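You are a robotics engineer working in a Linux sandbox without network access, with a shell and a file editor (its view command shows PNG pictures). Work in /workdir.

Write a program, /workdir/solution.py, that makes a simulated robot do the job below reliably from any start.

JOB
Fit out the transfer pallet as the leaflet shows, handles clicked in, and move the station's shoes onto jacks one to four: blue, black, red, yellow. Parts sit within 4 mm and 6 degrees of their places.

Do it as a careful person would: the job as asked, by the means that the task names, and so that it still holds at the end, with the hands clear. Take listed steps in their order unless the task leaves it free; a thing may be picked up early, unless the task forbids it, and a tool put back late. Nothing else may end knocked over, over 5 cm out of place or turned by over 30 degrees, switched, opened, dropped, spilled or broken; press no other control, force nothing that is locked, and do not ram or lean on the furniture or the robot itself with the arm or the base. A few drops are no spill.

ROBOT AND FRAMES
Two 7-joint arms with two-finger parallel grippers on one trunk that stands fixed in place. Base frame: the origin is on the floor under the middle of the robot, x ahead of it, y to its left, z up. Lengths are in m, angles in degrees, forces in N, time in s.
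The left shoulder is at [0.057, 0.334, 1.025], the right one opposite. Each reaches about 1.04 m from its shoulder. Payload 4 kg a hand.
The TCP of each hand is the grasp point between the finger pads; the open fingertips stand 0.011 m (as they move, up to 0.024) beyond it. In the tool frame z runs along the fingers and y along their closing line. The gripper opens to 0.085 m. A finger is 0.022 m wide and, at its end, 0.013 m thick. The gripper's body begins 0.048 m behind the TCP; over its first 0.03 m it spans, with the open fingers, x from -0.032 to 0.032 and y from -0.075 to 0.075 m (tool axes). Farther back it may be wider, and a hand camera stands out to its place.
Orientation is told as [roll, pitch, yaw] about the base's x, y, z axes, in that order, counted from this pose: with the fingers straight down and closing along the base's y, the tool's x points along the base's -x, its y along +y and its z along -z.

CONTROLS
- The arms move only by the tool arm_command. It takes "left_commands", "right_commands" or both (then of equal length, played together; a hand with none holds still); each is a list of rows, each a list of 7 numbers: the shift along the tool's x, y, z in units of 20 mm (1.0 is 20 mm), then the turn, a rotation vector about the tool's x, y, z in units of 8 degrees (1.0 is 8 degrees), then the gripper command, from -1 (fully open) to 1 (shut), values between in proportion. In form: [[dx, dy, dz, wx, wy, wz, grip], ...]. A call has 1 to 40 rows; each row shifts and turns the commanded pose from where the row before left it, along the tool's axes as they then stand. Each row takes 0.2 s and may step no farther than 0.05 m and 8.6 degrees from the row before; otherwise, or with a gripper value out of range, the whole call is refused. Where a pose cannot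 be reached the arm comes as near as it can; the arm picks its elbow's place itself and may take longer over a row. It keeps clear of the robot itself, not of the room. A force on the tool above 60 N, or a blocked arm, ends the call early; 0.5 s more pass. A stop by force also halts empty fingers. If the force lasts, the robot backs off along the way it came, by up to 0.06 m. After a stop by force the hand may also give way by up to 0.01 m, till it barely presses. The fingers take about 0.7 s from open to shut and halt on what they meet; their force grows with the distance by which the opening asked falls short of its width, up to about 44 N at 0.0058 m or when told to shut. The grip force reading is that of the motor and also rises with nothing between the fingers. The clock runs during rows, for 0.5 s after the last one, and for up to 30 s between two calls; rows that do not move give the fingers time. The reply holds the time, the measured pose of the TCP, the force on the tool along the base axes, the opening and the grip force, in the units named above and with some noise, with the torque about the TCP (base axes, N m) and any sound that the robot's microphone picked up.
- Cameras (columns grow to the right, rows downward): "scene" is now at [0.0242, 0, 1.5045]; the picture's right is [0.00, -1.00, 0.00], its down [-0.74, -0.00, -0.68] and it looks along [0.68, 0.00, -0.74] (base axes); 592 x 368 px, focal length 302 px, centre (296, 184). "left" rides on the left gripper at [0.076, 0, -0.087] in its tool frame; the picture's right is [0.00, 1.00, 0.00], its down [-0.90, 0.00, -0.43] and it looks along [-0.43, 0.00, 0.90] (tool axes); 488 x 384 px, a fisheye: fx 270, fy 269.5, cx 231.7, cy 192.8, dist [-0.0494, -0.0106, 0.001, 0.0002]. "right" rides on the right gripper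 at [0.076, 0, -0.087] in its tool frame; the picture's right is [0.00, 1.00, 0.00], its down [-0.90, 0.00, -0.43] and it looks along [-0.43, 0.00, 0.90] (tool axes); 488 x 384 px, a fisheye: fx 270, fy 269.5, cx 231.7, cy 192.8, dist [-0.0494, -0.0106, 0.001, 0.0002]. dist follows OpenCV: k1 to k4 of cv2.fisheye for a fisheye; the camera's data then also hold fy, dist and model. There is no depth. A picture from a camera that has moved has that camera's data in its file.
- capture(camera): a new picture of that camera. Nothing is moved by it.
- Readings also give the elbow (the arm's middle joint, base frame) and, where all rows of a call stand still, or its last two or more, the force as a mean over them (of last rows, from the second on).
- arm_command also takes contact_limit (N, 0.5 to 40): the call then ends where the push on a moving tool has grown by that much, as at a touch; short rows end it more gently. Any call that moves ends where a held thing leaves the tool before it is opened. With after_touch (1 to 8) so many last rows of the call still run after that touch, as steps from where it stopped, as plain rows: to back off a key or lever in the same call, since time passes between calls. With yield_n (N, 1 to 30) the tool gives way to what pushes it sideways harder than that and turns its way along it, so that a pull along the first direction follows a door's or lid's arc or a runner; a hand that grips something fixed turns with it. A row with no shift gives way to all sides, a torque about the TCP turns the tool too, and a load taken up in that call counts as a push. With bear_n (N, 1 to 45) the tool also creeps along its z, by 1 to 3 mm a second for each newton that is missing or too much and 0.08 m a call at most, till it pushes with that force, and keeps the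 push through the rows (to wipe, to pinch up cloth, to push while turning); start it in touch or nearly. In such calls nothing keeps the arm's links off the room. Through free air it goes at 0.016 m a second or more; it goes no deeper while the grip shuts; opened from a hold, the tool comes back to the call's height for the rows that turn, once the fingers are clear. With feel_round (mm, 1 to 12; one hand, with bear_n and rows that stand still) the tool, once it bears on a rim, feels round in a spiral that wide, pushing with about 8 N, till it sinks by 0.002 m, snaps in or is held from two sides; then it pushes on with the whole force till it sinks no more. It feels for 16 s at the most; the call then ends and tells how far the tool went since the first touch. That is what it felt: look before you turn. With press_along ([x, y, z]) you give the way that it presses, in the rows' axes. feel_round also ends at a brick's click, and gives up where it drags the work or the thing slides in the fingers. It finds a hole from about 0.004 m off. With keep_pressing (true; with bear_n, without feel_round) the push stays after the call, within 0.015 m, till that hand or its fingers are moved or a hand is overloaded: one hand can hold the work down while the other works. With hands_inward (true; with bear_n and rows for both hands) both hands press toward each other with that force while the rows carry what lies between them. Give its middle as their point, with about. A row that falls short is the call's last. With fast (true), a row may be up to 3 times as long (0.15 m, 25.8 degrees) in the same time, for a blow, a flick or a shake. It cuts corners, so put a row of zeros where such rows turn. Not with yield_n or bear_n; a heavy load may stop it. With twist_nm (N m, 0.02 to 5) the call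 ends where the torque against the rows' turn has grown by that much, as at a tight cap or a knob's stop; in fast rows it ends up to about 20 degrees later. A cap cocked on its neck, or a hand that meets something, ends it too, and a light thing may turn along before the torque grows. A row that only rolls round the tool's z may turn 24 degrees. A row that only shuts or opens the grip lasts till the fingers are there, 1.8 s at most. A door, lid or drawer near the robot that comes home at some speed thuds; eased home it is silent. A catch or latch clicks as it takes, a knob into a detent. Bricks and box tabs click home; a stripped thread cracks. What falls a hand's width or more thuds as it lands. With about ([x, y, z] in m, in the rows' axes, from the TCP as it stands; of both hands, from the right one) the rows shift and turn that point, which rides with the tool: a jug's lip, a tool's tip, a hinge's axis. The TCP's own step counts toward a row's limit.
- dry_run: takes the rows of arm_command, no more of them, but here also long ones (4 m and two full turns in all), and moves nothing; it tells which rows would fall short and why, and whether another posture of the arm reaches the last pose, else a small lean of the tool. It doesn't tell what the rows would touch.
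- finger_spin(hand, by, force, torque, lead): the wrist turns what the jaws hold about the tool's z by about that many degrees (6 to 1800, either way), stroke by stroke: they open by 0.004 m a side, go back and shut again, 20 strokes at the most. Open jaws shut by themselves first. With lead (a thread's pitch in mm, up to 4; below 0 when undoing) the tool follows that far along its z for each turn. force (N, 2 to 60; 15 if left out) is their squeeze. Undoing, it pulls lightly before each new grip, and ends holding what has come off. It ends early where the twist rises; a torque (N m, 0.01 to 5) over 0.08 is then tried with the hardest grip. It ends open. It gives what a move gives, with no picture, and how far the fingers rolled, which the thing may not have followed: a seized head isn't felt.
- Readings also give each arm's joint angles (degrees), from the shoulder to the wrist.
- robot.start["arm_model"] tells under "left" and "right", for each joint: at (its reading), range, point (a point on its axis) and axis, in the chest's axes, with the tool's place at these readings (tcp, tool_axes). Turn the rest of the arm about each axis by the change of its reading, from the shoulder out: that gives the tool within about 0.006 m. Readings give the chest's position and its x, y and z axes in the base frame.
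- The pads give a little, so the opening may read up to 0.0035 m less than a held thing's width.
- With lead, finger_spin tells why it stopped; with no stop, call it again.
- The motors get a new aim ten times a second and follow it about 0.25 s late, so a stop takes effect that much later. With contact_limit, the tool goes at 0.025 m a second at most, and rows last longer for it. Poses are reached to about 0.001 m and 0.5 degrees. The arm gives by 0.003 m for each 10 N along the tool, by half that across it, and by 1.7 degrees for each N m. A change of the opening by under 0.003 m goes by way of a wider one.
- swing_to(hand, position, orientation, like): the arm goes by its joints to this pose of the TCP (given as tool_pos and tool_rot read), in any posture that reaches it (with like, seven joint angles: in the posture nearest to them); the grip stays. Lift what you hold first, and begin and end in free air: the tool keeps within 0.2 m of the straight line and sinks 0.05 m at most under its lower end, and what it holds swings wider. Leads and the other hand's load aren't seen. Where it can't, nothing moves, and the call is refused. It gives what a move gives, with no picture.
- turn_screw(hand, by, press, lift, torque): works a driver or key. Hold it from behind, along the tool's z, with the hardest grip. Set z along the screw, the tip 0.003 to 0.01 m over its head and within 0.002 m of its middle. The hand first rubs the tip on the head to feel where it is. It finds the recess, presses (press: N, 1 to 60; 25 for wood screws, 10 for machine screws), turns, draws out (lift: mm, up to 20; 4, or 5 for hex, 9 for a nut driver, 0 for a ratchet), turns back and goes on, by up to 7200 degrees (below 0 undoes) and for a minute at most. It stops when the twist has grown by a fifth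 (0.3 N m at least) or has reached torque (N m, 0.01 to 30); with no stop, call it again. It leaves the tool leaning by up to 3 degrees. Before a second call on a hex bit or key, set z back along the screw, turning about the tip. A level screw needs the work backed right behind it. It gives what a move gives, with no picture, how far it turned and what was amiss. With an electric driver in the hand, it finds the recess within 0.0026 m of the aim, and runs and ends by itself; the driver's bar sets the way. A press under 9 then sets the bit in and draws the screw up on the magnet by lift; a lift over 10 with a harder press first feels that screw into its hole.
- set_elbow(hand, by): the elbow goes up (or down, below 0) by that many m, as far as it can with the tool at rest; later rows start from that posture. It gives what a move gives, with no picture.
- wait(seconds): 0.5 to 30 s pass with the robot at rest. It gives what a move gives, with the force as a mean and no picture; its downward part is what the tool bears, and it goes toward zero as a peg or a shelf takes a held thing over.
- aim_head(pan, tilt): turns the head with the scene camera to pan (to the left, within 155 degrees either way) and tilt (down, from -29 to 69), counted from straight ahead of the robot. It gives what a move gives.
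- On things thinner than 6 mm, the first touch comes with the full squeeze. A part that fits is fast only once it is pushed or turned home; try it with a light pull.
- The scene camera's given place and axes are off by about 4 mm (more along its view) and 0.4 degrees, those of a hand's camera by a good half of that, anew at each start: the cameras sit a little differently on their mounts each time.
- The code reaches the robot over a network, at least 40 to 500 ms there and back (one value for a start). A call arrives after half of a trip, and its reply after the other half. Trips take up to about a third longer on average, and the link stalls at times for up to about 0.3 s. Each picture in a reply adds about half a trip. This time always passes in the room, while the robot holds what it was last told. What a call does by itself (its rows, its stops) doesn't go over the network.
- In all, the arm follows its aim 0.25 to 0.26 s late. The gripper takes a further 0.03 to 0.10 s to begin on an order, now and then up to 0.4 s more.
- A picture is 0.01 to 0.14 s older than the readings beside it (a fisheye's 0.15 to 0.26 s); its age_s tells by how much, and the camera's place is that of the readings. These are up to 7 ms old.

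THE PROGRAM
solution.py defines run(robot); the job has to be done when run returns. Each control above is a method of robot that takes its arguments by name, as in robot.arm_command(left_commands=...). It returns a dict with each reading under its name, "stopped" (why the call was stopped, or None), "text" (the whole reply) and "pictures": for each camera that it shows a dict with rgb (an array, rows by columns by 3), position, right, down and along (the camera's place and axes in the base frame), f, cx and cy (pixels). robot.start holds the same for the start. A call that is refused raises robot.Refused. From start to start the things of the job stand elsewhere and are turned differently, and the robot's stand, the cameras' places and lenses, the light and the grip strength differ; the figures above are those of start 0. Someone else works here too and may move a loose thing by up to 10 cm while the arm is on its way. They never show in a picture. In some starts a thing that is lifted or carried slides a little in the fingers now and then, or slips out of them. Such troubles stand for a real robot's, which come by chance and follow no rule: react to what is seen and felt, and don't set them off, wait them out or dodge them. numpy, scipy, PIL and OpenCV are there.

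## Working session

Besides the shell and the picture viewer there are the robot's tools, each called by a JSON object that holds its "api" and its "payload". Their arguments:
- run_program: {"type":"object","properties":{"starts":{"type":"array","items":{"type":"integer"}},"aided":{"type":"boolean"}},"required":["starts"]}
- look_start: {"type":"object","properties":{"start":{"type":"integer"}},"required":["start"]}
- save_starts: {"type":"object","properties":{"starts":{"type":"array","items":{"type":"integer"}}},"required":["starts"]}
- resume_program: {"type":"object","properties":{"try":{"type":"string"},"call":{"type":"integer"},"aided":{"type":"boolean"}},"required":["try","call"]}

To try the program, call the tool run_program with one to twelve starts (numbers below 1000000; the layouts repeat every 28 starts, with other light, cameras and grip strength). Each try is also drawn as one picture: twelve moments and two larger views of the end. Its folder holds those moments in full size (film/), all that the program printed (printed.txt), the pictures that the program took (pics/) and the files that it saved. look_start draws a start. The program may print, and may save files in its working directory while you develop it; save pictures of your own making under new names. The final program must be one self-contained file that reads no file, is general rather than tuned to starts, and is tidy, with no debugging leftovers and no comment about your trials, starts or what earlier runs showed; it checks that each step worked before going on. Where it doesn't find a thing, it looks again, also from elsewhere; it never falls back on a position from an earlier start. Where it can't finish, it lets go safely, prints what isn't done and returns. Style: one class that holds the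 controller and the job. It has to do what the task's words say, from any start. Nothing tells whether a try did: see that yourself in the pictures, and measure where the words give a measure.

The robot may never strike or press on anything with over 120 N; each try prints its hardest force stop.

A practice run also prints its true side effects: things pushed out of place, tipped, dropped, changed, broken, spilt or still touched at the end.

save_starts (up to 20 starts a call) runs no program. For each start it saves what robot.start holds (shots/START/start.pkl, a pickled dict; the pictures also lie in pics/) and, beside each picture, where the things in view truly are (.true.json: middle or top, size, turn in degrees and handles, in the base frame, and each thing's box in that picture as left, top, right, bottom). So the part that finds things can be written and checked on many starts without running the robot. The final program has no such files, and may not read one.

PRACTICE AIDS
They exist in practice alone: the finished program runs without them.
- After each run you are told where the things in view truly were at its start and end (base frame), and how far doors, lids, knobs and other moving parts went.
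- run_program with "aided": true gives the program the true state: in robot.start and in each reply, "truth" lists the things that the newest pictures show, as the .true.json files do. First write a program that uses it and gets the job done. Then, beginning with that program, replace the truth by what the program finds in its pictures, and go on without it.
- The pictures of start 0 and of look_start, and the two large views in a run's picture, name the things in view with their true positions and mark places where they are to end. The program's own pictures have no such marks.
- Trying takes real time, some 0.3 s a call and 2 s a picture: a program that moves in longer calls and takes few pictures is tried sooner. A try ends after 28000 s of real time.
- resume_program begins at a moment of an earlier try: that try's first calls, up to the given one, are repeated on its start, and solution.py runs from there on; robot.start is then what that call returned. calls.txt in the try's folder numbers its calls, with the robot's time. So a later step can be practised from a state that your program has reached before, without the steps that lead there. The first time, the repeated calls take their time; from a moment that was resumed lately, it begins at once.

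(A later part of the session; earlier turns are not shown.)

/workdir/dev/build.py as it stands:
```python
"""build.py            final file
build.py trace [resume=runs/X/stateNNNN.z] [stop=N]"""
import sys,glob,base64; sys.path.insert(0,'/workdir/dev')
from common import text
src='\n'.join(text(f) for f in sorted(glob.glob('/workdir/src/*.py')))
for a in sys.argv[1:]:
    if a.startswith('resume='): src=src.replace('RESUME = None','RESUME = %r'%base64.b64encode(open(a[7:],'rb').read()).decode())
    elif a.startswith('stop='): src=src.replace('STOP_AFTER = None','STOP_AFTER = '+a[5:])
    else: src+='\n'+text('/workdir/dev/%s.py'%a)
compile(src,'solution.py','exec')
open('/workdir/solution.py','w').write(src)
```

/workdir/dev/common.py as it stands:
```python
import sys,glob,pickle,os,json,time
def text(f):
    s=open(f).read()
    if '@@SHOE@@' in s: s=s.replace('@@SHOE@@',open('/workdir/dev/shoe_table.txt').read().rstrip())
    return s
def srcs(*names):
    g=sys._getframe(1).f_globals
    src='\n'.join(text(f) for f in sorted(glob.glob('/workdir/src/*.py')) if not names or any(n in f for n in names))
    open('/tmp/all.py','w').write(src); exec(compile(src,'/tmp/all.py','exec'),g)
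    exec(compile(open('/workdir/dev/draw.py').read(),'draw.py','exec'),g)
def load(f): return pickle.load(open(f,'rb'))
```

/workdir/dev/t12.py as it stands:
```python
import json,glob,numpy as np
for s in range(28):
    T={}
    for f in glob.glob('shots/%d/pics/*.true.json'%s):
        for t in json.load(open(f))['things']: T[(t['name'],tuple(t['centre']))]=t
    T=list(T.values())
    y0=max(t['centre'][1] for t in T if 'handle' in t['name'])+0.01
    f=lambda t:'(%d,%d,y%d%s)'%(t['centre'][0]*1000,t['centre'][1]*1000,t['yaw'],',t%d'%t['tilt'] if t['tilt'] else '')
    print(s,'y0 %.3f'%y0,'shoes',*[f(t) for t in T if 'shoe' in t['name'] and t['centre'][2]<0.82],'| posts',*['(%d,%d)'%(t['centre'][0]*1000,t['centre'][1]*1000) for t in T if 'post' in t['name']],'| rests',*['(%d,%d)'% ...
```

```bash
cd /workdir; sed -n 1,260p src/55_job.py
```

```text
    # ------------------------------------------------------------ moving

    def measured(self, hand):
        return pose(self.reply[hand + '_tool_pos'], turn('xyz', *self.reply[hand + '_tool_rot']) @ FINGERS_DOWN)

    def width(self, hand):
        return self.reply[hand + '_gripper_width']

    def force(self, hand):
        return np.array(self.reply[hand + '_wrist_force'])

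    def load(self, hand):
        return next((part for part in self.parts if part.hand == hand), None)

    def set_aim(self, hand, tool):
        self.aim[hand] = tool
        if part := self.load(hand):
            part.frame = tool @ part.hold

    def take(self, reply):
        """Keeps a reply; a snap or a pop in it comes from the handle that is nearest to a hand."""
        self.reply = reply
        snap, pop = reply['text'].rfind('snap'), reply['text'].rfind('pop')
        handles = [part for part in self.parts if part.kind == 'handle' and part.frame is not None]
        if snap != pop and handles:
            min(handles, key=lambda part: min(apart(part.frame, tool)[0] for tool in self.aim.values())).clicked = snap > pop

    def pause(self):
        self.take(self.robot.wait(seconds=0.5))

    def send(self, hand, poses, **limits):
        """Takes a hand through poses that lie a row apart; False if it was stopped on the way."""
        for first in range(0, len(poses), 40):
            chunk = poses[first:first + 40]
            steps = inverse(np.r_[self.aim[hand][None], chunk[:-1]]) @ chunk
            rows = np.c_[steps[:, :3, 3] / 0.02, np.degrees(spin_of(steps[:, :3, :3])) / 8,
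                         np.full(len(chunk), 1 - 2 * self.opening[hand] / WIDEST)]
            self.take(self.robot.arm_command(**{hand + '_commands': rows.tolist()}, **limits))
            astray = self.reply['stopped'] or 'out of reach' in self.reply['text']
            self.set_aim(hand, self.measured(hand) if astray else chunk[-1])
            self.feel_load(hand)
            if astray:
                return False
        return True

    def feel_load(self, hand):
        part = self.load(hand)
        if part and self.width(hand) < 0.35 * part.width:
            self.lose(part)
            raise RuntimeError(f'the {part.name} has left the {hand} hand')

    def glide(self, hand, goal, stride=0.02, **limits):
        return self.send(hand, sweep(self.aim[hand], goal, stride=stride), **limits)

    def set_opening(self, hand, opening):
        if opening != self.opening[hand]:
            self.opening[hand] = opening
            self.send(hand, np.array([self.aim[hand]] * 2))

    def relief(self, hand):
        """How high a hand and its load have to pass over each cell of the plan."""
        heights = np.zeros(PLAN.shape[:2], np.float32)
        if self.inland is not None:
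            other = OTHER[hand]
            points = np.r_[self.obstacles(self.load(hand)), carry(self.aim[other], hand_shape(85).skin)]
            blind = not self.load(hand) or any(part.frame is None for part in self.parts)
            heights[self.inland > -0.03] = self.bench + (0.11 if blind else 0.005)
            np.maximum.at(heights, plan_cells(points), points[:, 2])
        return cv2.dilate(heights, cv2.getStructuringElement(cv2.MORPH_ELLIPSE, (9, 9))) + 0.022

    def body(self, hand):
        """Points on a hand and on what it holds, in the tool frame."""
        part, skin = self.load(hand), hand_shape(round(self.width(hand) / MM)).skin
        return np.r_[skin, carry(part.hold, part.shape.probes)] if part else skin

    def headroom(self, hand, tools):
        """By how much each tool pose has to be raised to pass over all that is under the hand and its load."""
        points = carry(tools, self.body(hand))
        return (self.relief(hand)[plan_cells(points)] - points[..., 2]).max(axis=-1).clip(0)

    def travel(self, hand, goal):
        """Up, over all that stands between, and down to a pose."""
        for attempt in range(3):
            if alike(self.aim[hand], goal, 0.004, 2):
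                return
            joints = self.reply[hand + '_joint angles']
            if attempt or joints[1] < 0 or abs(joints[2]) > 75 and not self.load(hand):
                self.unwind(hand)
            path = np.r_[self.aim[hand][None], course(hand, self.aim[hand], goal, SIDE[hand] * self.reply[hand + '_joint angles'][6])]
            needed = maximum_filter(path[:, 2, 3] + self.headroom(hand, path), 3, mode='nearest')
            path[:, 2, 3] = np.minimum(np.maximum.accumulate(needed), np.maximum.accumulate(needed[::-1])[::-1])
            self.send(hand, through(self.aim[hand], *(within_reach(hand, tool) for tool in path), goal))
        if not alike(self.aim[hand], goal, 0.008, 4):
            raise RuntimeError(f'the {hand} hand did not get where it was sent')

    def unwind(self, hand):
        """Lifts a hand clear and brings its arm back to the posture with the elbow up."""
        self.glide(hand, within_reach(hand, shifted(self.aim[hand], UP * self.headroom(hand, shifted(self.aim[hand], -UP * 0.06)))))
        tool = self.aim[hand]
        _, roll, bend, twist = posture(hand, tool)
        like = [-SIDE[hand] * bearing(hand, backed(tool, WRIST)[:3, 3]), 35, 0, 80, SIDE[hand] * roll, bend, SIDE[hand] * twist]
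        try:
            self.take(self.robot.swing_to(hand=hand, position=tool[:3, 3].tolist(), like=np.array(like).tolist(),
                                          orientation=Rotation.from_matrix(tool[:3, :3] @ FINGERS_DOWN).as_euler('xyz', degrees=True).tolist()))
        except self.robot.Refused:
            self.take(self.robot.set_elbow(hand=hand, by=0.3))
        self.set_aim(hand, self.measured(hand))
        self.feel_load(hand)

    def call_on(self, hand):
        """Gets the other arm out of this one's way."""
        self.travel(OTHER[hand], home(OTHER[hand]))

    def back_off(self, hand, distance=APPROACH):
        self.glide(hand, backed(self.aim[hand], distance), stride=0.01)

    def relax(self, hand, idle):
        """Gives way to what pushes a hand sideways."""
        for _ in range(2):
            self.pause()
            push = (self.force(hand) - idle) * (1, 1, 0)
            if np.linalg.norm(push) < 2.5:
                break
            self.glide(hand, shifted(self.aim[hand], np.clip(0.25 * MM * push, -0.003, 0.003)))

    # ------------------------------------------------------------ seeing

    def look(self, camera):
        self.pause()
        picture = self.robot.capture(camera=camera)['pictures'][camera]
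        self.pictures += 1
        view = develop(picture, self.gains[camera])
        self.gains[camera], view.camera = view.gain, camera
        frame = pose(picture['position'], Rotation.from_matrix(np.c_[picture['right'], picture['down'], picture['along']]).as_matrix())
        if camera in HANDS:
            tool = frame @ inverse(CAMERA)
            self.set_aim(camera, pose((tool + self.measured(camera))[:3, 3] / 2, tool[:3, :3]))
            self.feel_load(camera)
            frame = self.aim[camera] @ CAMERA
        view.frame, view.hands = frame @ self.mounts[camera], []
        for hand, tool in self.aim.items():
            elbow = np.array(self.reply[hand + '_elbow'])
            view.hands += [(hand_shape(round(self.width(hand) / MM)), tool), limb(shoulder(hand), elbow), limb(elbow, backed(tool, WRIST)[:3, 3])]
        return expect(view, self.things())

    def render(self, views, *without):
        return [expect(view, self.things(*without)) for view in views]

    def look_from(self, hand, tools):
        self.call_on(hand)
        views = []
        for tool in tools:
            self.travel(hand, tool)
            self.set_opening(hand, WIDEST)
            views.append(self.look(hand))
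        return views

    def look_round(self, hand, point, count=3):
        return self.look_from(hand, vantages(hand, point, self.bench + 0.15, count, self.pictures))

    def tour(self):
        """Pictures of all that the arms can reach, from the head and from both hands; each tour takes them a little differently."""
        for hand in HANDS:
            self.travel(hand, home(hand))
        views = [self.look('scene')]
        for hand, sideways in (('left', (0.47, 0.15)), ('right', (-0.5, -0.15))):
            points = [(0.59, sideways[0], 0), (0.78, 0.85 * sideways[0], 0), (0.78, 0.7 * sideways[1], 0), (0.59, sideways[1], 0)]
            points = points + UP * (self.bench + 0.02) + np.random.default_rng(self.pictures).uniform(-0.03, 0.03, (4, 3)) * (0.5, 1, 0)
            views += self.look_from(hand, [looking_at(point, pointing(tilt), 0.33) for point, tilt in zip(points, (20, 32, 32, 20))])
        return views

    def survey(self):
        """Finds the pallet, calibrates the cameras on it, then finds all else."""
        views = self.tour()
        pallet = find_fixture(views, shape_of('pallet'), 'yellow', self.bench + PALLET_HEIGHT * MM, 0.55, 0.95)
        if pallet.quality < 0.35:
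            raise RuntimeError('the pallet is not in the pictures')
        for hand in HANDS[::-1]:
            views += self.look_round(hand, carry(pallet.frame, (0, 0.07 * SIDE[hand] + 0.07, 0)), 4)
        frame, errors = calibrate(views, shape_of('pallet'), pallet.frame)
        for camera, error in errors.items():
            self.mounts[camera] = self.mounts[camera] @ error
        for view in views:
            view.frame = view.frame @ errors[view.camera]
        self.settle_in(views, frame)

    def settle_in(self, views, frame):
        self.fixtures = {'pallet': SimpleNamespace(shape=shape_of('pallet'), frame=frame)}
        x, self.bench = frame[0, 3], frame[2, 3] - PALLET_HEIGHT * MM
        self.inland = bench_map(views, self.bench)
        for kinds in (['shoe'], TELLTALES):
            for name, (telltale, height, nearest, farthest) in FIXTURES.items():
                wide = self.render(views[:9], self.fixtures.get(name))
                found = find_fixture(wide, shape_of(name), telltale, self.bench + height * MM, x + nearest, x + farthest)
                self.fixtures[name] = SimpleNamespace(shape=shape_of(name), frame=found.frame)
            self.locate(views, kinds)
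        self.refit(views, 'station', leeway(5, 5, 1, 0.01, 0.01, 2))

    def refit(self, views, name, errors):
        """Fits a fixture anew; what stands in it goes with it. False if it does not show where it was."""
        fixture = self.fixtures[name]
        seen = judged(views, fixture.shape, *fit(self.render(views, fixture), fixture.shape, fixture.frame, errors, reaches=(6, 4, 3, 2, 2)))
        if seen.match > STILL:
            for part in [self.filler(*place) for place in PLACES if name == 'pallet']:
                if part:
                    part.frame = seen.frame @ inverse(fixture.frame) @ part.frame
            fixture.frame = seen.frame
        return seen.match > STILL or seen.covered < 0.15

    def lose(self, part):
        if part.hand:
            part.last = shifted(part.frame, UP * (self.bench - part.frame[2, 3]))
        elif part.frame is not None:
            part.last = part.frame
        part.frame, part.hand, part.hunch = None, None, part.last

    def review(self, views, *without):
        """Checks the resting parts that show well; those that are not where they were count as lost."""
        self.render(views)
        for part in self.things(*self.fixtures.values(), *without):
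            close = [view for view in views if np.linalg.norm(view.frame[:3, 3] - part.frame[:3, 3]) < 0.42]
            if close and not part.hand and resemblance(close, part.shape, part.frame)[1] > 0.4:
                seen = judged(close, part.shape, *fit(self.render(close, part), part.shape, part.frame, leeway(2, 2, 2, 1.5, 1.5, 2), reaches=(5, 3, 2)))
                if missing(part, seen):
                    self.lose(part)
                elif len(close) > 2 and seen.match > PLAIN and not sits(part, seen.frame, 0.0035, 5):
                    part.frame = seen.frame
                self.render(close)

    def locate(self, views, kinds=TELLTALES):
        """Finds lost parts in the views: first where they would be expected, then wherever their colours show."""
        inside = self.inland[::2, ::2] > -0.01
        spots = PLAN[::2, ::2][inside.any(axis=1)][:, inside.any(axis=0)]
        grid = (spots[:, :, None] + UP * (self.bench + np.arange(0.006, 0.15, 0.012))[:, None]).astype(np.float32)
        for kind in kinds:
            shape, tried = shape_of('leather' if kind == 'shoe' else kind), []
            hints = [part.last for part in self.lost(kind) if part.last is not None]
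            hints += [self.fixtures['station'].frame @ jack for jack in JACKS if kind == 'shoe']
            for number in range(5):
                names = [part.name for part in self.lost(kind)]
                if not names:
                    break
                self.render(views)
                paints = [paint for paint in TELLTALES[kind] if number and (paint not in SHOE_ORDER or paint in names)]
                seeds = [(paint, seed) for paint in paints for seed in clusters(views, [paint], grid, shape.radius / 0.06, len(names) + 2 * number - 2)]
                for paint, seed in seeds:
                    if all(paint != old or np.linalg.norm(seed - spot) > 0.02 for old, spot in tried) and (close := nearest_views(views, seed)):
                        tried.append((paint, seed))
                        hints.append(find_near(close, shape, seed, paint, self.bench).frame)
                finds = [refine(close, shape, frame) for frame in hints if (close := nearest_views(views, carry(frame, shape.middle)))]
                hints = [found.frame for found in sorted(finds, key=merit_of, reverse=True) if found.quality > 0.6 * SURE]
                hints = [frame for frame in hints if self.plausible(shape, frame) and not self.adopt(views, kind, shape, frame, SURE + 0.1 * (number < 2))]
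            for part, frame in zip(self.lost(kind), hints):
                part.hunch = frame

    def lost(self, kind):
        return [part for part in self.parts if part.kind == kind and part.frame is None]

    def plausible(self, shape, frame):
        """Whether a thing could rest at a pose: on the bench or on something else, and not inside it."""
```

```bash
cd /workdir; sed -n 261,520p src/55_job.py
```

```text
        points = carry(frame, shape.skin)
        gaps = cKDTree(self.obstacles()).query(points, distance_upper_bound=0.01)[0]
        lowest = points[:, 2].min() - self.bench
        return (self.inland[plan_cells(carry(frame, shape.middle))] > -0.015 and lowest > -0.006
                and min(lowest, gaps.min()) < 0.006 and (gaps < 0.004).mean() < 0.4)

    def adopt(self, views, kind, shape, frame, bar):
        """Gives a find of some quality to the lost part that it looks like."""
        lost = self.lost(kind)
        close = self.render(nearest_views(views, carry(frame, shape.middle))) if lost else []
        if not close:
            return False
        found = refine(close, shape, frame, reaches=(3, 2))
        if kind == 'shoe':
            colour = max(SHOE_ORDER, key=lambda name: resemblance(close, shape_of(name), frame, [name])[0] - 0.15 * (name == 'black'))
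            lost = [part for part in lost if part.name == colour]
        if not lost or found.quality < bar or found.covered < 0.9:
            return False
        part = min(lost, key=lambda part: np.inf if part.last is None else apart(part.last, frame)[0])
        unmoved = part.last is not None and apart(part.last, frame)[0] < 0.004
        part.clicked, part.alarms = part.clicked and unmoved, (part.alarms + 1) * unmoved
        part.frame, part.searches = self.grounded(found.frame), 0
        return True

    def grounded(self, frame):
        """The pose, at the exact height of the bench, a socket or a jack if it stands upright about that high."""
        floors = np.array([0, RACK_HEIGHT - SOCKET_DEPTH, PALLET_HEIGHT - SOCKET_DEPTH, STATION_HEIGHT + PLATE_TOP - STATION_SINK,
                           PALLET_HEIGHT + PLATE_TOP - SOCKET_DEPTH]) * MM
        on_rack = (np.abs(carry(inverse(self.fixtures['rack'].frame), frame[:3, 3])[:2]) < (0.025, 0.39)).all()
        drops = frame[2, 3] - self.bench - (floors[1:2] if on_rack else np.delete(floors, 1))
        drop = drops[np.abs(drops).argmin()]
        return shifted(frame, -UP * drop) if frame[2, 2] > 0.9999 and abs(drop) < 0.004 else frame

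    def search(self, part):
        """Looks for a part where it was last or where something like it has shown and, if that has failed, everywhere."""
        part.searches += 1
        if part.hunch is None or part.searches % 2 == 0:
            views = self.tour()
        else:
            point = carry(part.hunch, part.shape.middle)
            views = self.look_round('left' if point[1] > 0.03 else 'right', point, 4) + [self.look('scene')]
        self.review(views)
        self.locate(views)

    def check(self):
        """A last look at the pallet from several sides."""
        views = self.look_round('right', self.on_pallet(pose((0, 0, 0.04)))[:3, 3], 4)
        self.refit(views, 'pallet', leeway(2, 2, 1, 0.01, 0.01, 0.5))
        self.review(views)

    # ------------------------------------------------------------ handling

    def fetch(self, part, plan):
        part.moves += 1
        if not np.isfinite(plan.cost):
            self.lose(part)
            raise RuntimeError(f'no grip gets the {part.name} on its way')
        hand = plan.hand
        self.call_on(hand)
        self.travel(hand, backed(part.frame @ plan.grip.frame, APPROACH))
        self.close_on(hand, part, plan.grip)
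        part.last = part.frame
        self.attach(hand, part, plan.grip)
        self.glide(hand, within_reach(hand, shifted(self.aim[hand], UP * 0.03)), stride=0.005)
        part.clicked = False
        self.sight_load(part)

    def close_on(self, hand, part, grip):
        """From the start of the way in: looks, goes in, looks again and shuts the fingers on a part."""
        try:
            self.set_opening(hand, grip.opening)
            for arrived in (False, True):
                view = self.look(hand)
                if not arrived and not part.hand:
                    known = len(self.things())
                    self.review([view], part)
                    if len(self.things()) < known:
                        raise RuntimeError(f'something near the {part.name} has moved')
                seen = track(self.render([view], part), part.shape, part.frame, self.doubt(part, 2.5 if arrived else 7))
                if seen.covered > 0.1 and missing(part, seen, STILL - 0.15 * arrived):
                    if not part.hand:
                        self.lose(part)
                    raise RuntimeError(f'the {part.name} is not where it was')
                middle, before, part.frame = pose(part.shape.middle), part.frame, seen.frame
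                if not alike(before @ middle, part.frame @ middle, 0.008, 10):
                    raise RuntimeError(f'the {part.name} has shifted')
                tool = part.frame @ grip.frame
                if not arrived:
                    self.glide(hand, backed(tool, APPROACH))
                if not self.glide(hand, tool, stride=0.005, contact_limit=6) and not alike(self.aim[hand], tool, 0.004, 4):
                    part.shunned.append((hand, grip.frame))
                    raise RuntimeError(f'the {hand} hand met something on its way to the {part.name}')
            self.set_opening(hand, 0.0)
            if not max(0.004, grip.width - 0.010) < self.width(hand) < grip.width + 0.007:
                part.shunned.append((hand, grip.frame))
                self.set_opening(hand, grip.opening)
                raise RuntimeError(f'the {hand} hand did not shut on the {part.name}')
        except RuntimeError:
            self.back_off(hand)
            raise

    def doubt(self, part, sideways):
        """How far a part may be from where it is thought to be: neither higher nor tilted if it stands upright."""
        leaning = 0.01 if part.frame[2, 2] > 0.9999 and not part.hand else 2
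        return leeway(sideways, sideways, leaning, leaning, leaning, sideways)

    def attach(self, hand, part, grip):
        """Measures a part in the shut fingers before it is moved, and notes how it looks there so that a slide will show."""
        view, = self.render([self.look(hand)], part)
        seen = track([view], part.shape, part.frame, self.doubt(part, 2.5))
        part.frame = seen.frame if seen.match > STILL else part.frame
        part.hand, part.grip, part.hold, part.width = hand, grip.frame, inverse(self.aim[hand]) @ part.frame, self.width(hand) + 0.001
        part.seeming = as_seen(view, part.shape, part.frame)

    def sight_load(self, part):
        """Takes a picture of a held part and follows any slide between the pads or turn about their closing line."""
        view, = self.render([self.look(part.hand)], part)
        tool, shape = self.aim[part.hand], part.seeming
        play = leeway(4, 1.5, 4, 2, 9, 2) if part.kind == 'shoe' else leeway(3, 0.5, 3, 0.5, 5, 0.7)
        pads = backed(tool, 0.01 - fingertip(part.width))
        seen = track([view], shape, part.frame, play, pads)
        if seen.match < STILL + 0.1:
            far = track([view], shape, part.frame, play * (2.5, 1, 2.5, 1, 3.5, 1), pads)
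            seen = far if far.match > seen.match + 0.08 else seen
        if seen.match > STILL and edge_shift(view, shape, part.frame, seen.frame) > 2.5:
            part.frame, part.hold = seen.frame, inverse(tool) @ seen.frame
        return view

    def deliver(self, part):
        goals, clear_of = part.errand
        part.moves += 0.5
        plan = self.plan(part, goals if part.moves < MOST_MOVES else [], clear_of=clear_of)
        if not np.isfinite(plan.cost) or part.moves > MOST_MOVES + 1:
            self.abandon(part)
        elif plan.taking:
            self.hand_over(part, plan)
        else:
            self.set_down(part, plan)

    def hand_over(self, part, plan):
        giver, taker = part.hand, OTHER[part.hand]
        self.call_on(giver)
        tools = {giver: plan.target @ inverse(part.hold), taker: plan.target @ plan.taking.frame}
        points = np.concatenate([carry(tools[giver], self.body(giver)), carry(tools[taker], self.body(taker))])
        rise = max(0, (self.relief(giver)[plan_cells(points)] - points[:, 2]).max())
        self.travel(giver, within_reach(giver, shifted(tools[giver], UP * rise)))
        self.sight_load(part)
        try:
            self.travel(taker, backed(part.frame @ plan.taking.frame, 2 * APPROACH))
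            self.glide(taker, backed(part.frame @ plan.taking.frame, APPROACH), contact_limit=8)
            self.close_on(taker, part, plan.taking)
        except RuntimeError:
            part.shunned.append((taker, plan.taking.frame))
            raise
        release = part.width + SLACKS[0][0]
        self.attach(taker, part, plan.taking)
        self.set_opening(giver, min(release, WIDEST))
        self.back_off(giver, 2 * APPROACH)
        self.call_on(taker)
        self.sight_load(part)

    def set_down(self, part, plan):
        """Brings a part over its place, lowers it till it sits, and lets go."""
        hand, target = part.hand, plan.target
        hover = UP * (target.depth + 0.015)
        self.call_on(hand)
        self.travel(hand, shifted(target.frame, hover) @ inverse(part.hold))
        for _ in range(4):
            seat = self.line_up(part, target, hover)
            if self.insert(part, seat, target):
                break
            self.glide(hand, shifted(self.aim[hand], UP * (hover[2] - self.height_over(part, seat))), stride=0.005)
        else:
            part.shunned.append((hand, inverse(part.hold)))
            part.errand = ([], None)
            raise RuntimeError(f'the {part.name} does not go into its place')
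        part.hand, part.frame, part.alarms = None, seat, 0
        self.setbacks *= target.base != 'pallet'
        self.set_opening(hand, plan.release)
        self.back_off(hand)
        self.review([self.look(hand)])

    def line_up(self, part, target, hover):
        """Measures part and place in one picture taken from over the place; returns the part's pose when it sits."""
        hand, seat = part.hand, target.frame
        for _ in range(3):
            before = part.hold
            view = self.sight_load(part)
            if not alike(before, part.hold, 0.012, 10):
                raise RuntimeError(f'the {part.name} has slid in the fingers')
            if target.base:
                self.refit([view], target.base, leeway(1.5, 1.5, 0.5, 0.01, 0.01, 0.2))
                seat = self.fixtures[target.base].frame @ target.local
            goal = shifted(seat, hover) @ inverse(part.hold)
            if alike(self.aim[hand], goal, 0.008, 3):
                break
            self.glide(hand, goal, stride=0.006)
        return seat

    def height_over(self, part, seat):
        return (self.measured(part.hand) @ part.hold)[2, 3] - seat[2, 3]

    def sink(self, part, seat, force):
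        """Lowers a part toward its seat, and a little beyond, till it pushes with a force."""
        hand = part.hand
        self.glide(hand, shifted(self.aim[hand], -UP * (self.height_over(part, seat) + (force + 4) * MM)), stride=0.0015, contact_limit=force)

    def insert(self, part, seat, target):
        """Lowers a part till it touches, feels for the hole if that is the rim, and presses it home, a handle till it snaps in."""
        hand, tool = part.hand, seat @ inverse(part.hold)
        snapping = part.kind == 'handle' and target.base

        def on_rim():
            return self.height_over(part, seat) > max(target.depth - 0.006, 0.005)

        def home():
            return part.clicked if snapping else self.height_over(part, seat) < 0.0025

        self.glide(hand, shifted(tool, UP * (target.depth + 0.006)), stride=0.004)
        self.set_aim(hand, self.measured(hand))
        idle = self.force(hand)
        self.send(hand, through(self.aim[hand], shifted(tool, UP * (target.depth + 0.003)), shifted(tool, -UP * 0.008), stride=0.0015),
                  contact_limit=4 if target.depth else 2.5)
        if target.depth and on_rim():
            self.sink(part, seat, 8)
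        if target.depth and on_rim():
            self.send(hand, self.aim[hand][None], bear_n=10, feel_round=5, press_along=(-UP @ self.aim[hand][:3, :3]).tolist())
            self.set_aim(hand, self.measured(hand))
        for force in (9, 14, 22) if snapping else (7, 11) if target.depth else ():
            if not home() and not on_rim():
                self.relax(hand, idle)
                self.sink(part, seat, force)
        if snapping:
            return part.clicked
        if abs(self.height_over(part, seat)) > 0.004:
            self.sight_load(part)
        if part.kind == 'shoe' and target.depth and not on_rim():
            self.relax(hand, idle)
            frame = self.measured(hand) @ part.hold
            self.glide(hand, pose(frame[:3, 3], turn('z', heading(seat) - heading(frame))) @ pose(-frame[:3, 3]) @ self.aim[hand])
        return self.height_over(part, seat) < (0.008 if part.kind == 'shoe' else 0.005)

    def abandon(self, part):
        """Lowers a part that has nowhere to go, as it is held, onto a free spot of the bench nearby and lets go."""
        hand = part.hand
        lowest = carry(self.aim[hand], self.body(hand))[:, 2].min()
        spots = PLAN[::4, ::4][self.inland[::4, ::4] > 0.06] - carry(part.frame, part.shape.middle) * (1, 1, 0)
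        tools = shifted(self.aim[hand], spots + UP * (self.bench + 0.03 - lowest))
        tool = tools[(20 * self.headroom(hand, tools) + np.linalg.norm(spots, axis=1) + strain(hand, tools).clip(0, 9)).argmin()]
        with suppress(RuntimeError):
            self.travel(hand, shifted(tool, UP * self.headroom(hand, tool)))
            self.glide(hand, shifted(self.aim[hand], UP * (tool[2, 3] - 0.04 - self.aim[hand][2, 3])), stride=0.004, contact_limit=3)
        self.lose(part)
        self.set_opening(hand, min(part.width + SLACKS[0][0], WIDEST))
        self.back_off(hand)


def run(robot):
    Job(robot).run()
```

```bash
cd /workdir; python3 dev/build.py trace; ls runs; python3 dev/t12.py | cut -c1-170
```

```text
002_start1
004_start0
005_start0
006_start0
007_start0
010_start1
010_start11
010_start14
010_start2
010_start3
010_start8
011_start2
012_start2
013_start2
014_start2
015_start2
0 y0 -0.195 shoes (811,449,y-136,t79) | posts (593,455) (593,280) (593,210) (593,140) | rests (525,-123) (554,344) (544,-376) (527,104)
1 y0 -0.245 shoes (763,381,y-104,t26) | posts (545,230) (670,437) (551,411) (593,90) | rests (551,-88) (539,-216) (546,-385) (555,-51)
2 y0 -0.345 shoes (749,283,y-64,t81) | posts (658,333) (569,284) (550,117) (552,-102) | rests (633,-122) (523,-345) (633,-288) (548,-392)
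3 y0 -0.245 shoes (825,425,y20,t32) | posts (593,300) (593,230) (610,429) (593,90) | rests (638,-160) (531,183) (549,-337) (527,30)
4 y0 -0.195 shoes (840,507,y164,t79) | posts (593,350) (593,280) (593,210) (586,418) | rests (629,12) (532,-66) (535,-360) (556,-116)
5 y0 -0.295 shoes (786,393,y43,t89) | posts (593,250) (593,180) (593,110) (626,329) | rests (551,-58) (554,-491) (526,-6) (524,-316)
6 y0 -0.245 shoes (769,392,y-167,t32) | posts (543,313) (593,230) (639,396) (543,77) | rests (541,-193) (542,-53) (537,-296) (640,-335)
7 y0 -0.245 shoes (839,429,y-51,t78) | posts (593,300) (695,436) (593,160) (593,90) | rests (644,227) (526,42) (527,115) (520,-239)
8 y0 -0.245 shoes (813,433,y167,t79) (545,212,y-101,t32) | posts (658,315) (639,422) (539,-51) (539,43) | rests (640,-71) (637,-251) (636,97) (655,-2)
9 y0 -0.195 shoes (765,501,y1,t78) | posts (532,337) (558,448) (653,470) (549,124) | rests (522,29) (712,44) (630,78) (546,-388)
10 y0 -0.245 shoes (740,449,y52,t89) | posts (593,300) (642,454) (593,160) (593,90) | rests (550,-43) (635,-219) (524,137) (575,-478)
11 y0 -0.245 shoes | posts (551,290) (571,415) (738,436) (541,18) | rests (631,264) (530,-272) (633,31) (630,-304)
12 y0 -0.245 shoes | posts (657,446) (553,237) (593,160) (593,90) | rests (560,-43) (633,-108) (640,-238) (549,10)
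13 y0 -0.245 shoes (735,373,y-52,t81) | posts (570,355) (537,238) (593,160) (532,-234) | rests (631,-213) (552,51) (527,-8) (639,54)
14 y0 -0.245 shoes (617,388,y-159,t32) | posts (593,300) (548,228) (593,160) (593,90) | rests (543,-79) (536,3) (552,-190) (535,-322)
15 y0 -0.245 shoes (699,381,y-177,t32) | posts (551,275) (554,170) (536,-92) (630,73) | rests (525,-4) (542,-251) (634,-226) (552,-192)
16 y0 -0.245 shoes (841,435,y-63,t78) | posts (581,438) (554,268) (546,55) (634,41) | rests (542,-281) (638,-78) (529,165) (536,-355)
17 y0 -0.195 shoes | posts (593,350) (567,433) (593,210) (553,-51) | rests (634,290) (546,70) (542,-288) (630,12)
18 y0 -0.245 shoes | posts (705,417) (593,230) (593,160) (593,90) | rests (643,-35) (558,23) (551,-150) (618,-519)
19 y0 -0.295 shoes (734,349,y-48,t7) | posts (565,367) (532,196) (593,110) (593,40) | rests (527,-12) (532,-61) (629,-89) (517,-302)
20 y0 -0.145 shoes | posts (548,395) (593,330) (543,237) (637,84) | rests (544,-142) (534,70) (639,-131) (544,-250)
21 y0 -0.245 shoes (726,402,y-171,t32) | posts (552,228) (604,365) (593,160) (593,90) | rests (531,58) (540,-189) (636,-37) (634,-324)
22 y0 -0.345 shoes (759,364,y15,t78) | posts (637,323) (548,112) (555,329) (593,-10) | rests (546,-79) (516,-182) (515,-15) (533,35)
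23 y0 -0.295 shoes (693,365,y-179,t32) | posts (566,356) (593,180) (636,246) (551,6) | rests (548,-140) (634,-324) (551,-357) (552,-231)
24 y0 -0.195 shoes (772,445,y172,t32) | posts (544,60) (559,467) (541,222) (593,140) | rests (547,-34) (634,-244) (551,-288) (527,-197)
25 y0 -0.245 shoes | posts (542,260) (629,439) (593,160) (593,90) | rests (629,-100) (636,-246) (535,91) (523,34)
26 y0 -0.345 shoes (745,284,y-146,t26) | posts (629,342) (548,271) (593,60) (593,-10) | rests (519,-82) (528,-334) (646,-451) (545,-204)
27 y0 -0.145 shoes (712,546,y-1,t78) | posts (575,459) (593,330) (593,260) (548,136) | rests (529,259) (541,2) (639,-112) (556,-165)
```

{"api": "run_program", "payload": {"starts": [2,8,9,12,19,27], "aided": true}}

```text
start 2: the program ran to its end; ended at 1417 s after 694 calls; force stops 0; side effects: none; picture: runs/016_start2/film.png
truly, at the start (base frame, m): jack post middle [0.658, 0.333, 0.774], turned 153.0 degrees; toe rest middle [0.633, -0.122, 0.788], turned -29.0 degrees; jack post middle [0.569, 0.284, 0.774], turned 162.0 degrees; toe rest middle [0.523, -0.345, 0.788], turned -69.0 degrees; jack post middle [0.55, 0.117, 0.774], turned -141.0 degrees; toe rest middle [0.633, -0.288, 0.788], turned 166.0 degrees; jack post middle [0.552, -0.102, 0.774], turned 162.0 degrees; toe rest middle [0.548, -0.392, 0.788], turned 60.0 degrees; small lasted shoe middle [0.749, 0.283, 0.771], turned -64.0 degrees; small lasted shoe middle [0.759, 0.131, 0.828], turned 180.0 degrees; small lasted shoe middle [0.759, 0.043, 0.828], turned 180.0 degrees; small lasted shoe middle [0.759, -0.045, 0.828], turned 180.0 degrees; pallet handle middle [0.593, -0.355, 0.774], turned 0.0 degrees; pallet handle middle [0.593, -0.48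, 0.774], turned 0.0 degrees; transfer pallet middle [0.76, -0.345, 0.752], turned -90.0 degrees
truly, at the end (base frame, m): jack post middle [0.818, -0.213, 0.784], turned -90.0 degrees; toe rest middle [0.702, -0.214, 0.798], turned -90.0 degrees; jack post middle [0.818, -0.301, 0.784], turned 90.0 degrees; toe rest middle [0.701, -0.389, 0.798], turned -90.0 degrees; jack post middle [0.818, -0.389, 0.784], turned 89.0 degrees; toe rest middle [0.703, -0.301, 0.798], turned -90.0 degrees; jack post middle [0.818, -0.477, 0.784], turned 90.0 degrees; toe rest middle [0.702, -0.477, 0.798], turned 89.0 degrees; small lasted shoe middle [0.759, -0.386, 0.841], turned 179.0 degrees; small lasted shoe middle [0.758, -0.21, 0.841], turned 179.0 degrees; small lasted shoe middle [0.759, -0.473, 0.841], turned 179.0 degrees; small lasted shoe middle [0.759, -0.3, 0.841], turned -180.0 degrees; pallet handle middle [0.76, -0.148, 0.781], turned -90.0 degrees; pallet handle middle [0.76, -0.542, 0.781], turned 90.0 degrees; scrap tray middle [0.645, 0.8, 0.755], turned -90.0 degrees
Setback: the red has shifted
Setback: the red has shifted
Setback: the red is not where it was
Setback: the red is not where it was
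Setback: the red is not where it was
Setback: the red is not where it was
Setback: the red is not where it was
Setback: the red is not where it was
The pallet is fitted out.

start 8: the program ran to its end; ended at 1260 s after 657 calls; force stops 0; side effects: none; picture: runs/016_start8/film.png
truly, at the start (base frame, m): jack post middle [0.658, 0.315, 0.774], turned 144.0 degrees; toe rest middle [0.64, -0.071, 0.788], turned 103.0 degrees; jack post middle [0.639, 0.422, 0.774], turned -112.0 degrees; toe rest middle [0.637, -0.251, 0.788], turned -106.0 degrees; jack post middle [0.539, -0.051, 0.774], turned 164.0 degrees; toe rest middle [0.636, 0.097, 0.788], turned -9.0 degrees; jack post middle [0.539, 0.043, 0.774], turned 159.0 degrees; toe rest middle [0.655, -0.002, 0.788], turned 6.0 degrees; small lasted shoe middle [0.813, 0.433, 0.763], turned 167.0 degrees; small lasted shoe middle [0.545, 0.212, 0.772], turned -101.0 degrees; small lasted shoe middle [0.759, 0.143, 0.828], turned 180.0 degrees; small lasted shoe middle [0.759, 0.055, 0.828], turned 180.0 degrees; pallet handle middle [0.593, -0.255, 0.774], turned 0.0 degrees; pallet handle middle [0.593, -0.38, 0.774], turned 0.0 degrees
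truly, at the end (base frame, m): jack post middle [0.818, -0.201, 0.784], turned 89.0 degrees; toe rest middle [0.702, -0.289, 0.798], turned 90.0 degrees; toe rest middle [0.702, -0.377, 0.798], turned -91.0 degrees; jack post middle [0.817, -0.377, 0.784], turned 90.0 degrees; toe rest middle [0.702, -0.113, 0.798], turned -90.0 degrees; jack post middle [0.818, -0.29, 0.784], turned 90.0 degrees; toe rest middle [0.701, -0.201, 0.798], turned -90.0 degrees; small lasted shoe middle [0.761, 0.292, 0.789], turned -77.0 degrees; small lasted shoe middle [0.758, -0.11, 0.841], turned 178.0 degrees; small lasted shoe middle [0.759, 0.143, 0.828], turned 180.0 degrees; small lasted shoe middle [0.759, -0.197, 0.841], turned 178.0 degrees; pallet handle middle [0.76, -0.048, 0.781], turned 90.0 degrees; pallet handle middle [0.76, -0.442, 0.781], turned 90.0 degrees
Setback: the post has left the left hand
Setback: the rest has left the right hand
Setback: the red has left the left hand
Setback: no grip gets the red on its way
Setback: no grip gets the red on its way
Setback: no grip gets the red on its way
Setback: no grip gets the red on its way
Setback: no grip gets the red on its way
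Setback: no grip gets the red on its way
Setback: no grip gets the red on its way
Setback: no grip gets the red on its way
Setback: no grip gets the red on its way

start 9: the program ran to its end; ended at 1470 s after 727 calls; force stops 0; side effects: pl shoe blue is still touched; picture: runs/016_start9/film.png
truly, at the start (base frame, m): jack post middle [0.532, 0.337, 0.774], turned 170.0 degrees; toe rest middle [0.522, 0.029, 0.788], turned 129.0 degrees; jack post middle [0.558, 0.448, 0.774], turned 22.0 degrees; toe rest middle [0.712, 0.044, 0.788], turned 177.0 degrees; jack post middle [0.653, 0.47, 0.774], turned 62.0 degrees; toe rest middle [0.63, 0.078, 0.788], turned 33.0 degrees; jack post middle [0.549, 0.124, 0.774], turned -120.0 degrees; toe rest middle [0.546, -0.388, 0.788], turned -114.0 degrees; small lasted shoe middle [0.765, 0.501, 0.765], turned 1.0 degrees; small lasted shoe middle [0.759, 0.281, 0.828], turned 180.0 degrees; small lasted shoe middle [0.759, 0.193, 0.828], turned 180.0 degrees; small lasted shoe middle [0.759, 0.105, 0.828], turned 180.0 degrees; pallet handle middle [0.593, -0.205, 0.774], turned 0.0 degrees; pallet handle middle [0.593, -0.33, 0.774], turned 0.0 degrees
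truly, at the end (base frame, m): jack post middle [0.817, -0.239, 0.784], turned 90.0 degrees; toe rest middle [0.702, -0.151, 0.798], turned 90.0 degrees; jack post middle [0.817, -0.151, 0.784], turned 90.0 degrees; toe rest middle [0.702, -0.327, 0.798], turned 88.0 degrees; jack post middle [0.818, -0.064, 0.784], turned 90.0 degrees; toe rest middle [0.702, -0.063, 0.798], turned 90.0 degrees; jack post middle [0.817, -0.328, 0.784], turned -90.0 degrees; toe rest middle [0.702, -0.239, 0.798], turned -89.0 degrees; small lasted shoe middle [0.765, 0.501, 0.765], turned 1.0 degrees; small lasted shoe middle [0.653, 0.005, 0.919], turned 31.0 degrees; small lasted shoe middle [0.759, 0.19, 0.828], turned -177.0 degrees; small lasted shoe middle [0.759, 0.105, 0.828], turned 180.0 degrees; pallet handle middle [0.76, 0.002, 0.781], turned -90.0 degrees; pallet handle middle [0.76, -0.392, 0.781], turned -90.0 degrees; transfer pallet middle [0.76, -0.195, 0.752], turned -90.0 degrees; leaflet middle [1.005, 0.034, 0.873], turned -87.0 degrees
Setback: the handle has shifted
Setback: the handle has shifted
Setback: the handle has slid in the fingers
Setback: the blue has slid in the fingers
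Setback: the blue does not go into its place
Setback: the blue is not where it was
Setback: the blue is not where it was
Setback: the blue has shifted
Setback: the blue has slid in the fingers
Setback: the blue is not where it was
Setback: the blue is not where it was
Setback: the blue is not where it was

start 12: the program ran to its end; ended at 1093 s after 557 calls; force stops 0; side effects: pl rest0 on the floor; picture: runs/016_start12/film.png
truly, at the start (base frame, m): jack post middle [0.657, 0.446, 0.774], turned -110.0 degrees; toe rest middle [0.56, -0.043, 0.788], turned 89.0 degrees; jack post middle [0.553, 0.237, 0.774], turned 27.0 degrees; toe rest middle [0.633, -0.108, 0.788], turned -85.0 degrees; jack post middle [0.593, 0.16, 0.778], turned -90.0 degrees; toe rest middle [0.64, -0.238, 0.788], turned -110.0 degrees; jack post middle [0.593, 0.09, 0.778], turned -90.0 degrees; toe rest middle [0.549, 0.01, 0.788], turned 59.0 degrees; small lasted shoe middle [0.759, 0.319, 0.828], turned 180.0 degrees; small lasted shoe middle [0.759, 0.231, 0.828], turned 180.0 degrees; small lasted shoe middle [0.759, 0.143, 0.828], turned 180.0 degrees; small lasted shoe middle [0.759, 0.055, 0.828], turned 180.0 degrees; pallet handle middle [0.593, -0.255, 0.774], turned 0.0 degrees; pallet handle middle [0.593, -0.38, 0.774], turned 0.0 degrees
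truly, at the end (base frame, m): jack post middle [0.818, -0.113, 0.784], turned -90.0 degrees; toe rest middle [0.702, -0.201, 0.798], turned -90.0 degrees; jack post middle [0.817, -0.289, 0.784], turned -90.0 degrees; toe rest middle [0.702, -0.289, 0.798], turned -88.0 degrees; jack post middle [0.817, -0.377, 0.784], turned -90.0 degrees; toe rest middle [0.702, -0.113, 0.798], turned 89.0 degrees; small lasted shoe middle [0.758, -0.286, 0.841], turned 179.0 degrees; small lasted shoe middle [0.759, -0.11, 0.841], turned 179.0 degrees; small lasted shoe middle [0.759, 0.143, 0.828], turned 180.0 degrees; small lasted shoe middle [0.759, -0.197, 0.841], turned 179.0 degrees; pallet handle middle [0.76, -0.048, 0.781], turned 90.0 degrees; pallet handle middle [0.76, -0.442, 0.781], turned 90.0 degrees; scrap tray middle [0.645, 0.9, 0.755], turned -90.0 degrees
Setback: something near the post has moved
Setback: the post is not where it was
Not done: rest at -132 mm from the middle; yellow at -132 mm from the middle

start 19: the program ran to its end; ended at 3019 s after 1285 calls; force stops 0; side effects: none; picture: runs/016_start19/film.png
truly, at the start (base frame, m): jack post middle [0.565, 0.367, 0.774], turned -65.0 degrees; toe rest middle [0.527, -0.012, 0.788], turned -133.0 degrees; jack post middle [0.532, 0.196, 0.774], turned -12.0 degrees; toe rest middle [0.532, -0.061, 0.788], turned -1.0 degrees; jack post middle [0.593, 0.11, 0.778], turned -90.0 degrees; toe rest middle [0.629, -0.089, 0.788], turned -120.0 degrees; jack post middle [0.593, 0.04, 0.778], turned -90.0 degrees; toe rest middle [0.517, -0.302, 0.788], turned 72.0 degrees; small lasted shoe middle [0.734, 0.349, 0.782], turned -48.0 degrees; small lasted shoe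 middle [0.759, 0.181, 0.828], turned 180.0 degrees; small lasted shoe middle [0.759, 0.093, 0.828], turned 180.0 degrees; small lasted shoe middle [0.759, 0.005, 0.828], turned 180.0 degrees; pallet handle middle [0.593, -0.305, 0.774], turned 0.0 degrees; pallet handle middle [0.593, -0.43, 0.774], turned 0.0 degrees; transfer pallet middle [0.76, -0.295, 0.752], turned -90.0 degrees
truly, at the end (base frame, m): jack post middle [0.818, -0.163, 0.784], turned -89.0 degrees; toe rest middle [0.703, -0.25, 0.798], turned -90.0 degrees; toe rest middle [0.701, -0.339, 0.798], turned -89.0 degrees; jack post middle [0.818, -0.339, 0.784], turned -90.0 degrees; toe rest middle [0.702, -0.163, 0.798], turned -88.0 degrees; jack post middle [0.818, -0.427, 0.784], turned -90.0 degrees; toe rest middle [0.702, -0.427, 0.798], turned 90.0 degrees; small lasted shoe middle [0.759, -0.336, 0.841], turned 179.0 degrees; small lasted shoe middle [0.759, -0.162, 0.841], turned -179.0 degrees; small lasted shoe middle [0.759, -0.425, 0.841], turned 180.0 degrees; small lasted shoe middle [0.759, -0.246, 0.841], turned 177.0 degrees; pallet handle middle [0.76, -0.098, 0.781], turned 90.0 degrees; pallet handle middle [0.76, -0.492, 0.781], turned 90.0 degrees; scrap tray middle [0.645, 0.85, 0.755], turned -90.0 degrees
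Setback: the rest has left the left hand
Setback: the red has left the left hand
Setback: no grip gets the post on its way
Setback: something near the post has moved
Setback: no grip gets the post on its way
Not done: post at 44 mm from the middle; post at -44 mm from the middle; post at -132 mm from the middle

start 27: the program ran to its end; ended at 839 s after 425 calls; force stops 0; side effects: none; picture: runs/016_start27/film.png
truly, at the start (base frame, m): jack post middle [0.575, 0.459, 0.774], turned 119.0 degrees; toe rest middle [0.529, 0.259, 0.788], turned 64.0 degrees; jack post middle [0.593, 0.33, 0.778], turned -90.0 degrees; toe rest middle [0.541, 0.002, 0.788], turned 150.0 degrees; jack post middle [0.593, 0.26, 0.778], turned -90.0 degrees; toe rest middle [0.639, -0.112, 0.788], turned 122.0 degrees; jack post middle [0.548, 0.136, 0.774], turned 60.0 degrees; toe rest middle [0.556, -0.165, 0.788], turned -20.0 degrees; small lasted shoe middle [0.712, 0.546, 0.765], turned -1.0 degrees; small lasted shoe middle [0.759, 0.331, 0.828], turned 180.0 degrees; small lasted shoe middle [0.759, 0.243, 0.828], turned 180.0 degrees; small lasted shoe middle [0.759, 0.155, 0.828], turned 180.0 degrees; pallet handle middle [0.593, -0.155, 0.774], turned 0.0 degrees; pallet handle middle [0.593, -0.28, 0.774], turned 0.0 degrees; transfer pallet middle [0.76, -0.145, 0.752], turned -90.0 degrees
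truly, at the end (base frame, m): jack post middle [0.832, -0.012, 0.78], turned -91.0 degrees; toe rest middle [0.529, 0.259, 0.788], turned 64.0 degrees; jack post middle [0.593, 0.33, 0.778], turned -90.0 degrees; toe rest middle [0.541, 0.002, 0.788], turned 150.0 degrees; jack post middle [0.818, -0.1, 0.784], turned -90.0 degrees; toe rest middle [0.639, -0.112, 0.788], turned 122.0 degrees; jack post middle [0.818, -0.189, 0.784], turned 90.0 degrees; toe rest middle [0.556, -0.165, 0.788], turned -20.0 degrees; small lasted shoe middle [0.712, 0.546, 0.765], turned -1.0 degrees; small lasted shoe middle [0.759, 0.331, 0.828], turned 180.0 degrees; small lasted shoe middle [0.759, 0.243, 0.828], turned 180.0 degrees; small lasted shoe middle [0.759, 0.155, 0.828], turned 180.0 degrees; pallet handle middle [0.76, 0.052, 0.781], turned -90.0 degrees; pallet handle middle [0.76, -0.342, 0.781], turned -90.0 degrees
Setback: something near the handle has moved
Setback: no grip gets the post on its way
Setback: no grip gets the post on its way
Setback: no grip gets the post on its way
Setback: no grip gets the post on its way
Setback: no grip gets the post on its way
Setback: no grip gets the post on its way
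Setback: no grip gets the post on its way
Setback: no grip gets the post on its way
Setback: no grip gets the post on its way
Setback: no grip gets the post on its way
Setback: no grip gets the post on its way
```

```bash
cd /workdir; grep -v "^    refit\|^    track\|sight_load" runs/016_start2/log.txt | cut -c1-210 | tail -75
```

```text
#379 t793 deliver rest
  #379 t793 set_down cost 0.2 pallet [701 -300 750][0 0 0] tilt 15 az -90 str 0.2
      #384 right n20 STOP [703.9 -299.3 842] F[-0.2 -1.9 -0.9] w12.0 4
    #384 insert -> True [2.1 -0.7 2.2][-0.4 0 0] (4s)
#388 t809 fetch rest [523 -344 740][20 0 0] cost 0.4 right at [0 5 67] z [0 0.3 -1] y [-1 0 0] w 12 o 40 tilt 15 az 110 str 0.1
#402 t831 deliver rest
  #402 t831 set_down cost 0.3 pallet [702 -388 750][0 0 0] tilt 15 az 90 str 0.2
      #407 right n20 STOP [701.3 -390.7 852.1] F[0.3 -0.9 -0.6] w11.6 4
      #408 right n17 STOP [701.3 -392.3 839.9] F[1 1.5 1.9] w11.6 8
    #408 insert -> True [-0.7 -2.1 0.2][0.2 0.3 0] (7s)
#412 t848 fetch rest [548 -392 740][-29 0 0] cost 0.3 right at [0 0 74] z [0 0 -1] y [0 -1 0] w 30 o 56 tilt 0 az -26 str 0.0
#427 t868 deliver rest
  #427 t868 set_down cost 0.0 pallet [701 -476 750][0 0 0] tilt 0 az -164 str 0.1
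      #432 right n19 STOP [703.6 -477.8 859.9] F[0.7 -0.4 -1.2] w29.7 4
      #433 right n16 STOP [703.7 -477.6 848.9] F[-1 -0.6 0.2] w29.7 8
    #433 insert -> True [0.7 -0.7 0][-0.1 0 0.1] (6s)
#437 t884 fetch blue [817 129 784][0 0 0] cost 4.6 right at [-9 -1 68] z [0.5 0.2 -0.8] y [0.1 -1 -0.2] w 43 o 68 tilt 33 az 26 str 0.7
#452 t912 deliver blue
  #452 t912 set_down cost 0.1 pallet [818 -213 799][0 0 0] tilt 33 az 26 str 0.0
      #457 right n22 STOP [797.7 -219 886.4] F[-1.3 -0.3 -1.1] w43.3 4
    #459 insert -> True [0 0 -1.4][-0.1 0.2 -0.1] (8s)
#463 t931 fetch black [818 -47 784][0 0 0] cost 0.4 right at [-3 -1 57] z [0.5 0 -0.9] y [0 -1 0] w 44 o 68 tilt 30 az 0 str 0.1
#478 t952 deliver black
  #478 t952 set_down cost 0.1 pallet [817 -301 799][0 0 0] tilt 20 az 10 str 0.0
      #483 right n22 STOP [805.5 -301.1 876.1] F[2 1 -1] w43.9 4
    #485 insert -> True [-0.3 1.7 -1.5][0.4 0.1 0] (8s)
#489 t970 fetch red [763 352 756][115 11 -81] cost 22.0 left at [-94 -1 65] z [-0.5 0.9 0] y [0 0 -1] w 42 o 56 tilt 42 az -76 str 0.3
#505 t1001 deliver red
  #505 t1001 set_down cost 18.6 None [652 390 756][117 11 -84] tilt 40 az -73 str 0.1
      #510 left n11 STOP [634.1 290.7 796.5] F[-0.9 0.5 -2.6] w41.2 2.5
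    #510 insert -> True [0.4 0.1 -3.3][0.1 0.2 -0.2] 
#514 t1019 fetch red [652 390 756][117 11 -84] cost 8.0 left at [-91 11 67] z [0.5 0.9 0] y [0 0 1] w 39 o 64 tilt 19 az 132 str 0.1
  SETBACK the red has shifted
#523 t1042 fetch red [664 389 754][118 10 -83] cost 8.7 left at [-96 20 66] z [0 1 0] y [0 0 1] w 39 o 64 tilt 12 az -99 str 0.2
  SETBACK the red has shifted
#527 t1053 fetch red [653 393 757][121 7 -78] cost 9.3 left at [-97 -1 67] z [0.3 1 0] y [0 0 1] w 38 o 64 tilt 14 az 173 str 0.2
#541 t1075 deliver red
  #541 t1075 hand_over cost 6.4 at [-7 -1 63] z [0.3 0 -1] y [0 -1 0] w 44 o 70
  SETBACK the red is not where it was
#550 t1101 deliver red
  #550 t1101 hand_over cost 13.2 at [-7 -1 63] z [0.3 0 -1] y [0 -1 0] w 44 o 70
  SETBACK the red is not where it was
#559 t1128 deliver red
  #559 t1128 hand_over cost 16.6 at [-7 -1 63] z [0.3 0 -1] y [0 -1 0] w 44 o 70
  SETBACK the red is not where it was
#567 t1154 deliver red
  #567 t1154 hand_over cost 23.7 at [-7 -1 63] z [0.3 0 -1] y [0 -1 0] w 44 o 70
  SETBACK the red is not where it was
#575 t1180 deliver red
  #575 t1180 hand_over cost 31.4 at [-9 -1 69] z [0.3 0 -1] y [0 -1 0] w 43 o 69
  SETBACK the red is not where it was
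#584 t1206 deliver red
  #584 t1206 hand_over cost 30.6 at [-7 -1 63] z [0.3 0 -1] y [0 -1 0] w 44 o 70
  SETBACK the red is not where it was
#593 t1233 deliver red
  #593 t1233 set_down cost 33.6 None [656 451 750][121 7 -76] tilt 37 az -96 str 0.3
      #602 left n11 STOP [652.4 351.8 811.4] F[0.6 -0.2 0.5] w34.4 2.5
    #602 insert -> True [1.5 -1 3.9][-0.1 -0.1 -0.1] 
#606 t1258 fetch red [656 451 750][121 7 -76] cost 18.0 left at [-97 -1 67] z [0.3 1 0] y [0 0 1] w 38 o 64 tilt 16 az 177 str 0.3
#620 t1282 deliver red
  #620 t1282 hand_over cost 11.1 at [-3 3 49] z [0.3 0.2 -0.9] y [0.1 -1 -0.2] w 46 o 72
#641 t1325 deliver red
  #641 t1325 set_down cost 3.4 pallet [818 -389 800][0 0 0] tilt 18 az 51 str 1.0
      #646 right n22 STOP [807.1 -392.9 890.4] F[-0.1 0.3 -1.8] w46.2 4
      #647 right n22 STOP [807.1 -392.5 890.4] F[-0.9 0.9 -1.3] w46.2 8
      #648 arm_command ! the right tool went since the first touch: [0.0028, 0.0006, -0.019] / stopped in row 1 (right hand): it sank and bears again, or is held from two sides; the commanded pose is now the me
      #648 right n1 STOP [810.2 -390.9 871.1] F[-0.1 -0.2 -1.6] w45.5 
    #650 insert -> True [1.7 -0.6 0.7][-0.9 0.5 0] (16s)
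#654 t1350 fetch yellow [818 41 784][0 0 0] cost 1.1 right at [-3 -1 57] z [0.5 0 -0.9] y [0 -1 0] w 44 o 68 tilt 30 az 0 str 0.7
#669 t1371 deliver yellow
  #669 t1371 set_down cost 0.1 pallet [817 -477 799][0 0 0] tilt 30 az 1 str 0.0
      #674 right n22 STOP [801.3 -477.4 875.8] F[-0.2 0.1 -1.2] w44.3 4
    #676 insert -> True [-2.6 -0.1 0.3][0.2 0.7 0] (8s)
#680 t1391 check 
END calls 694 t 1417 real 1803 cpu 404
```

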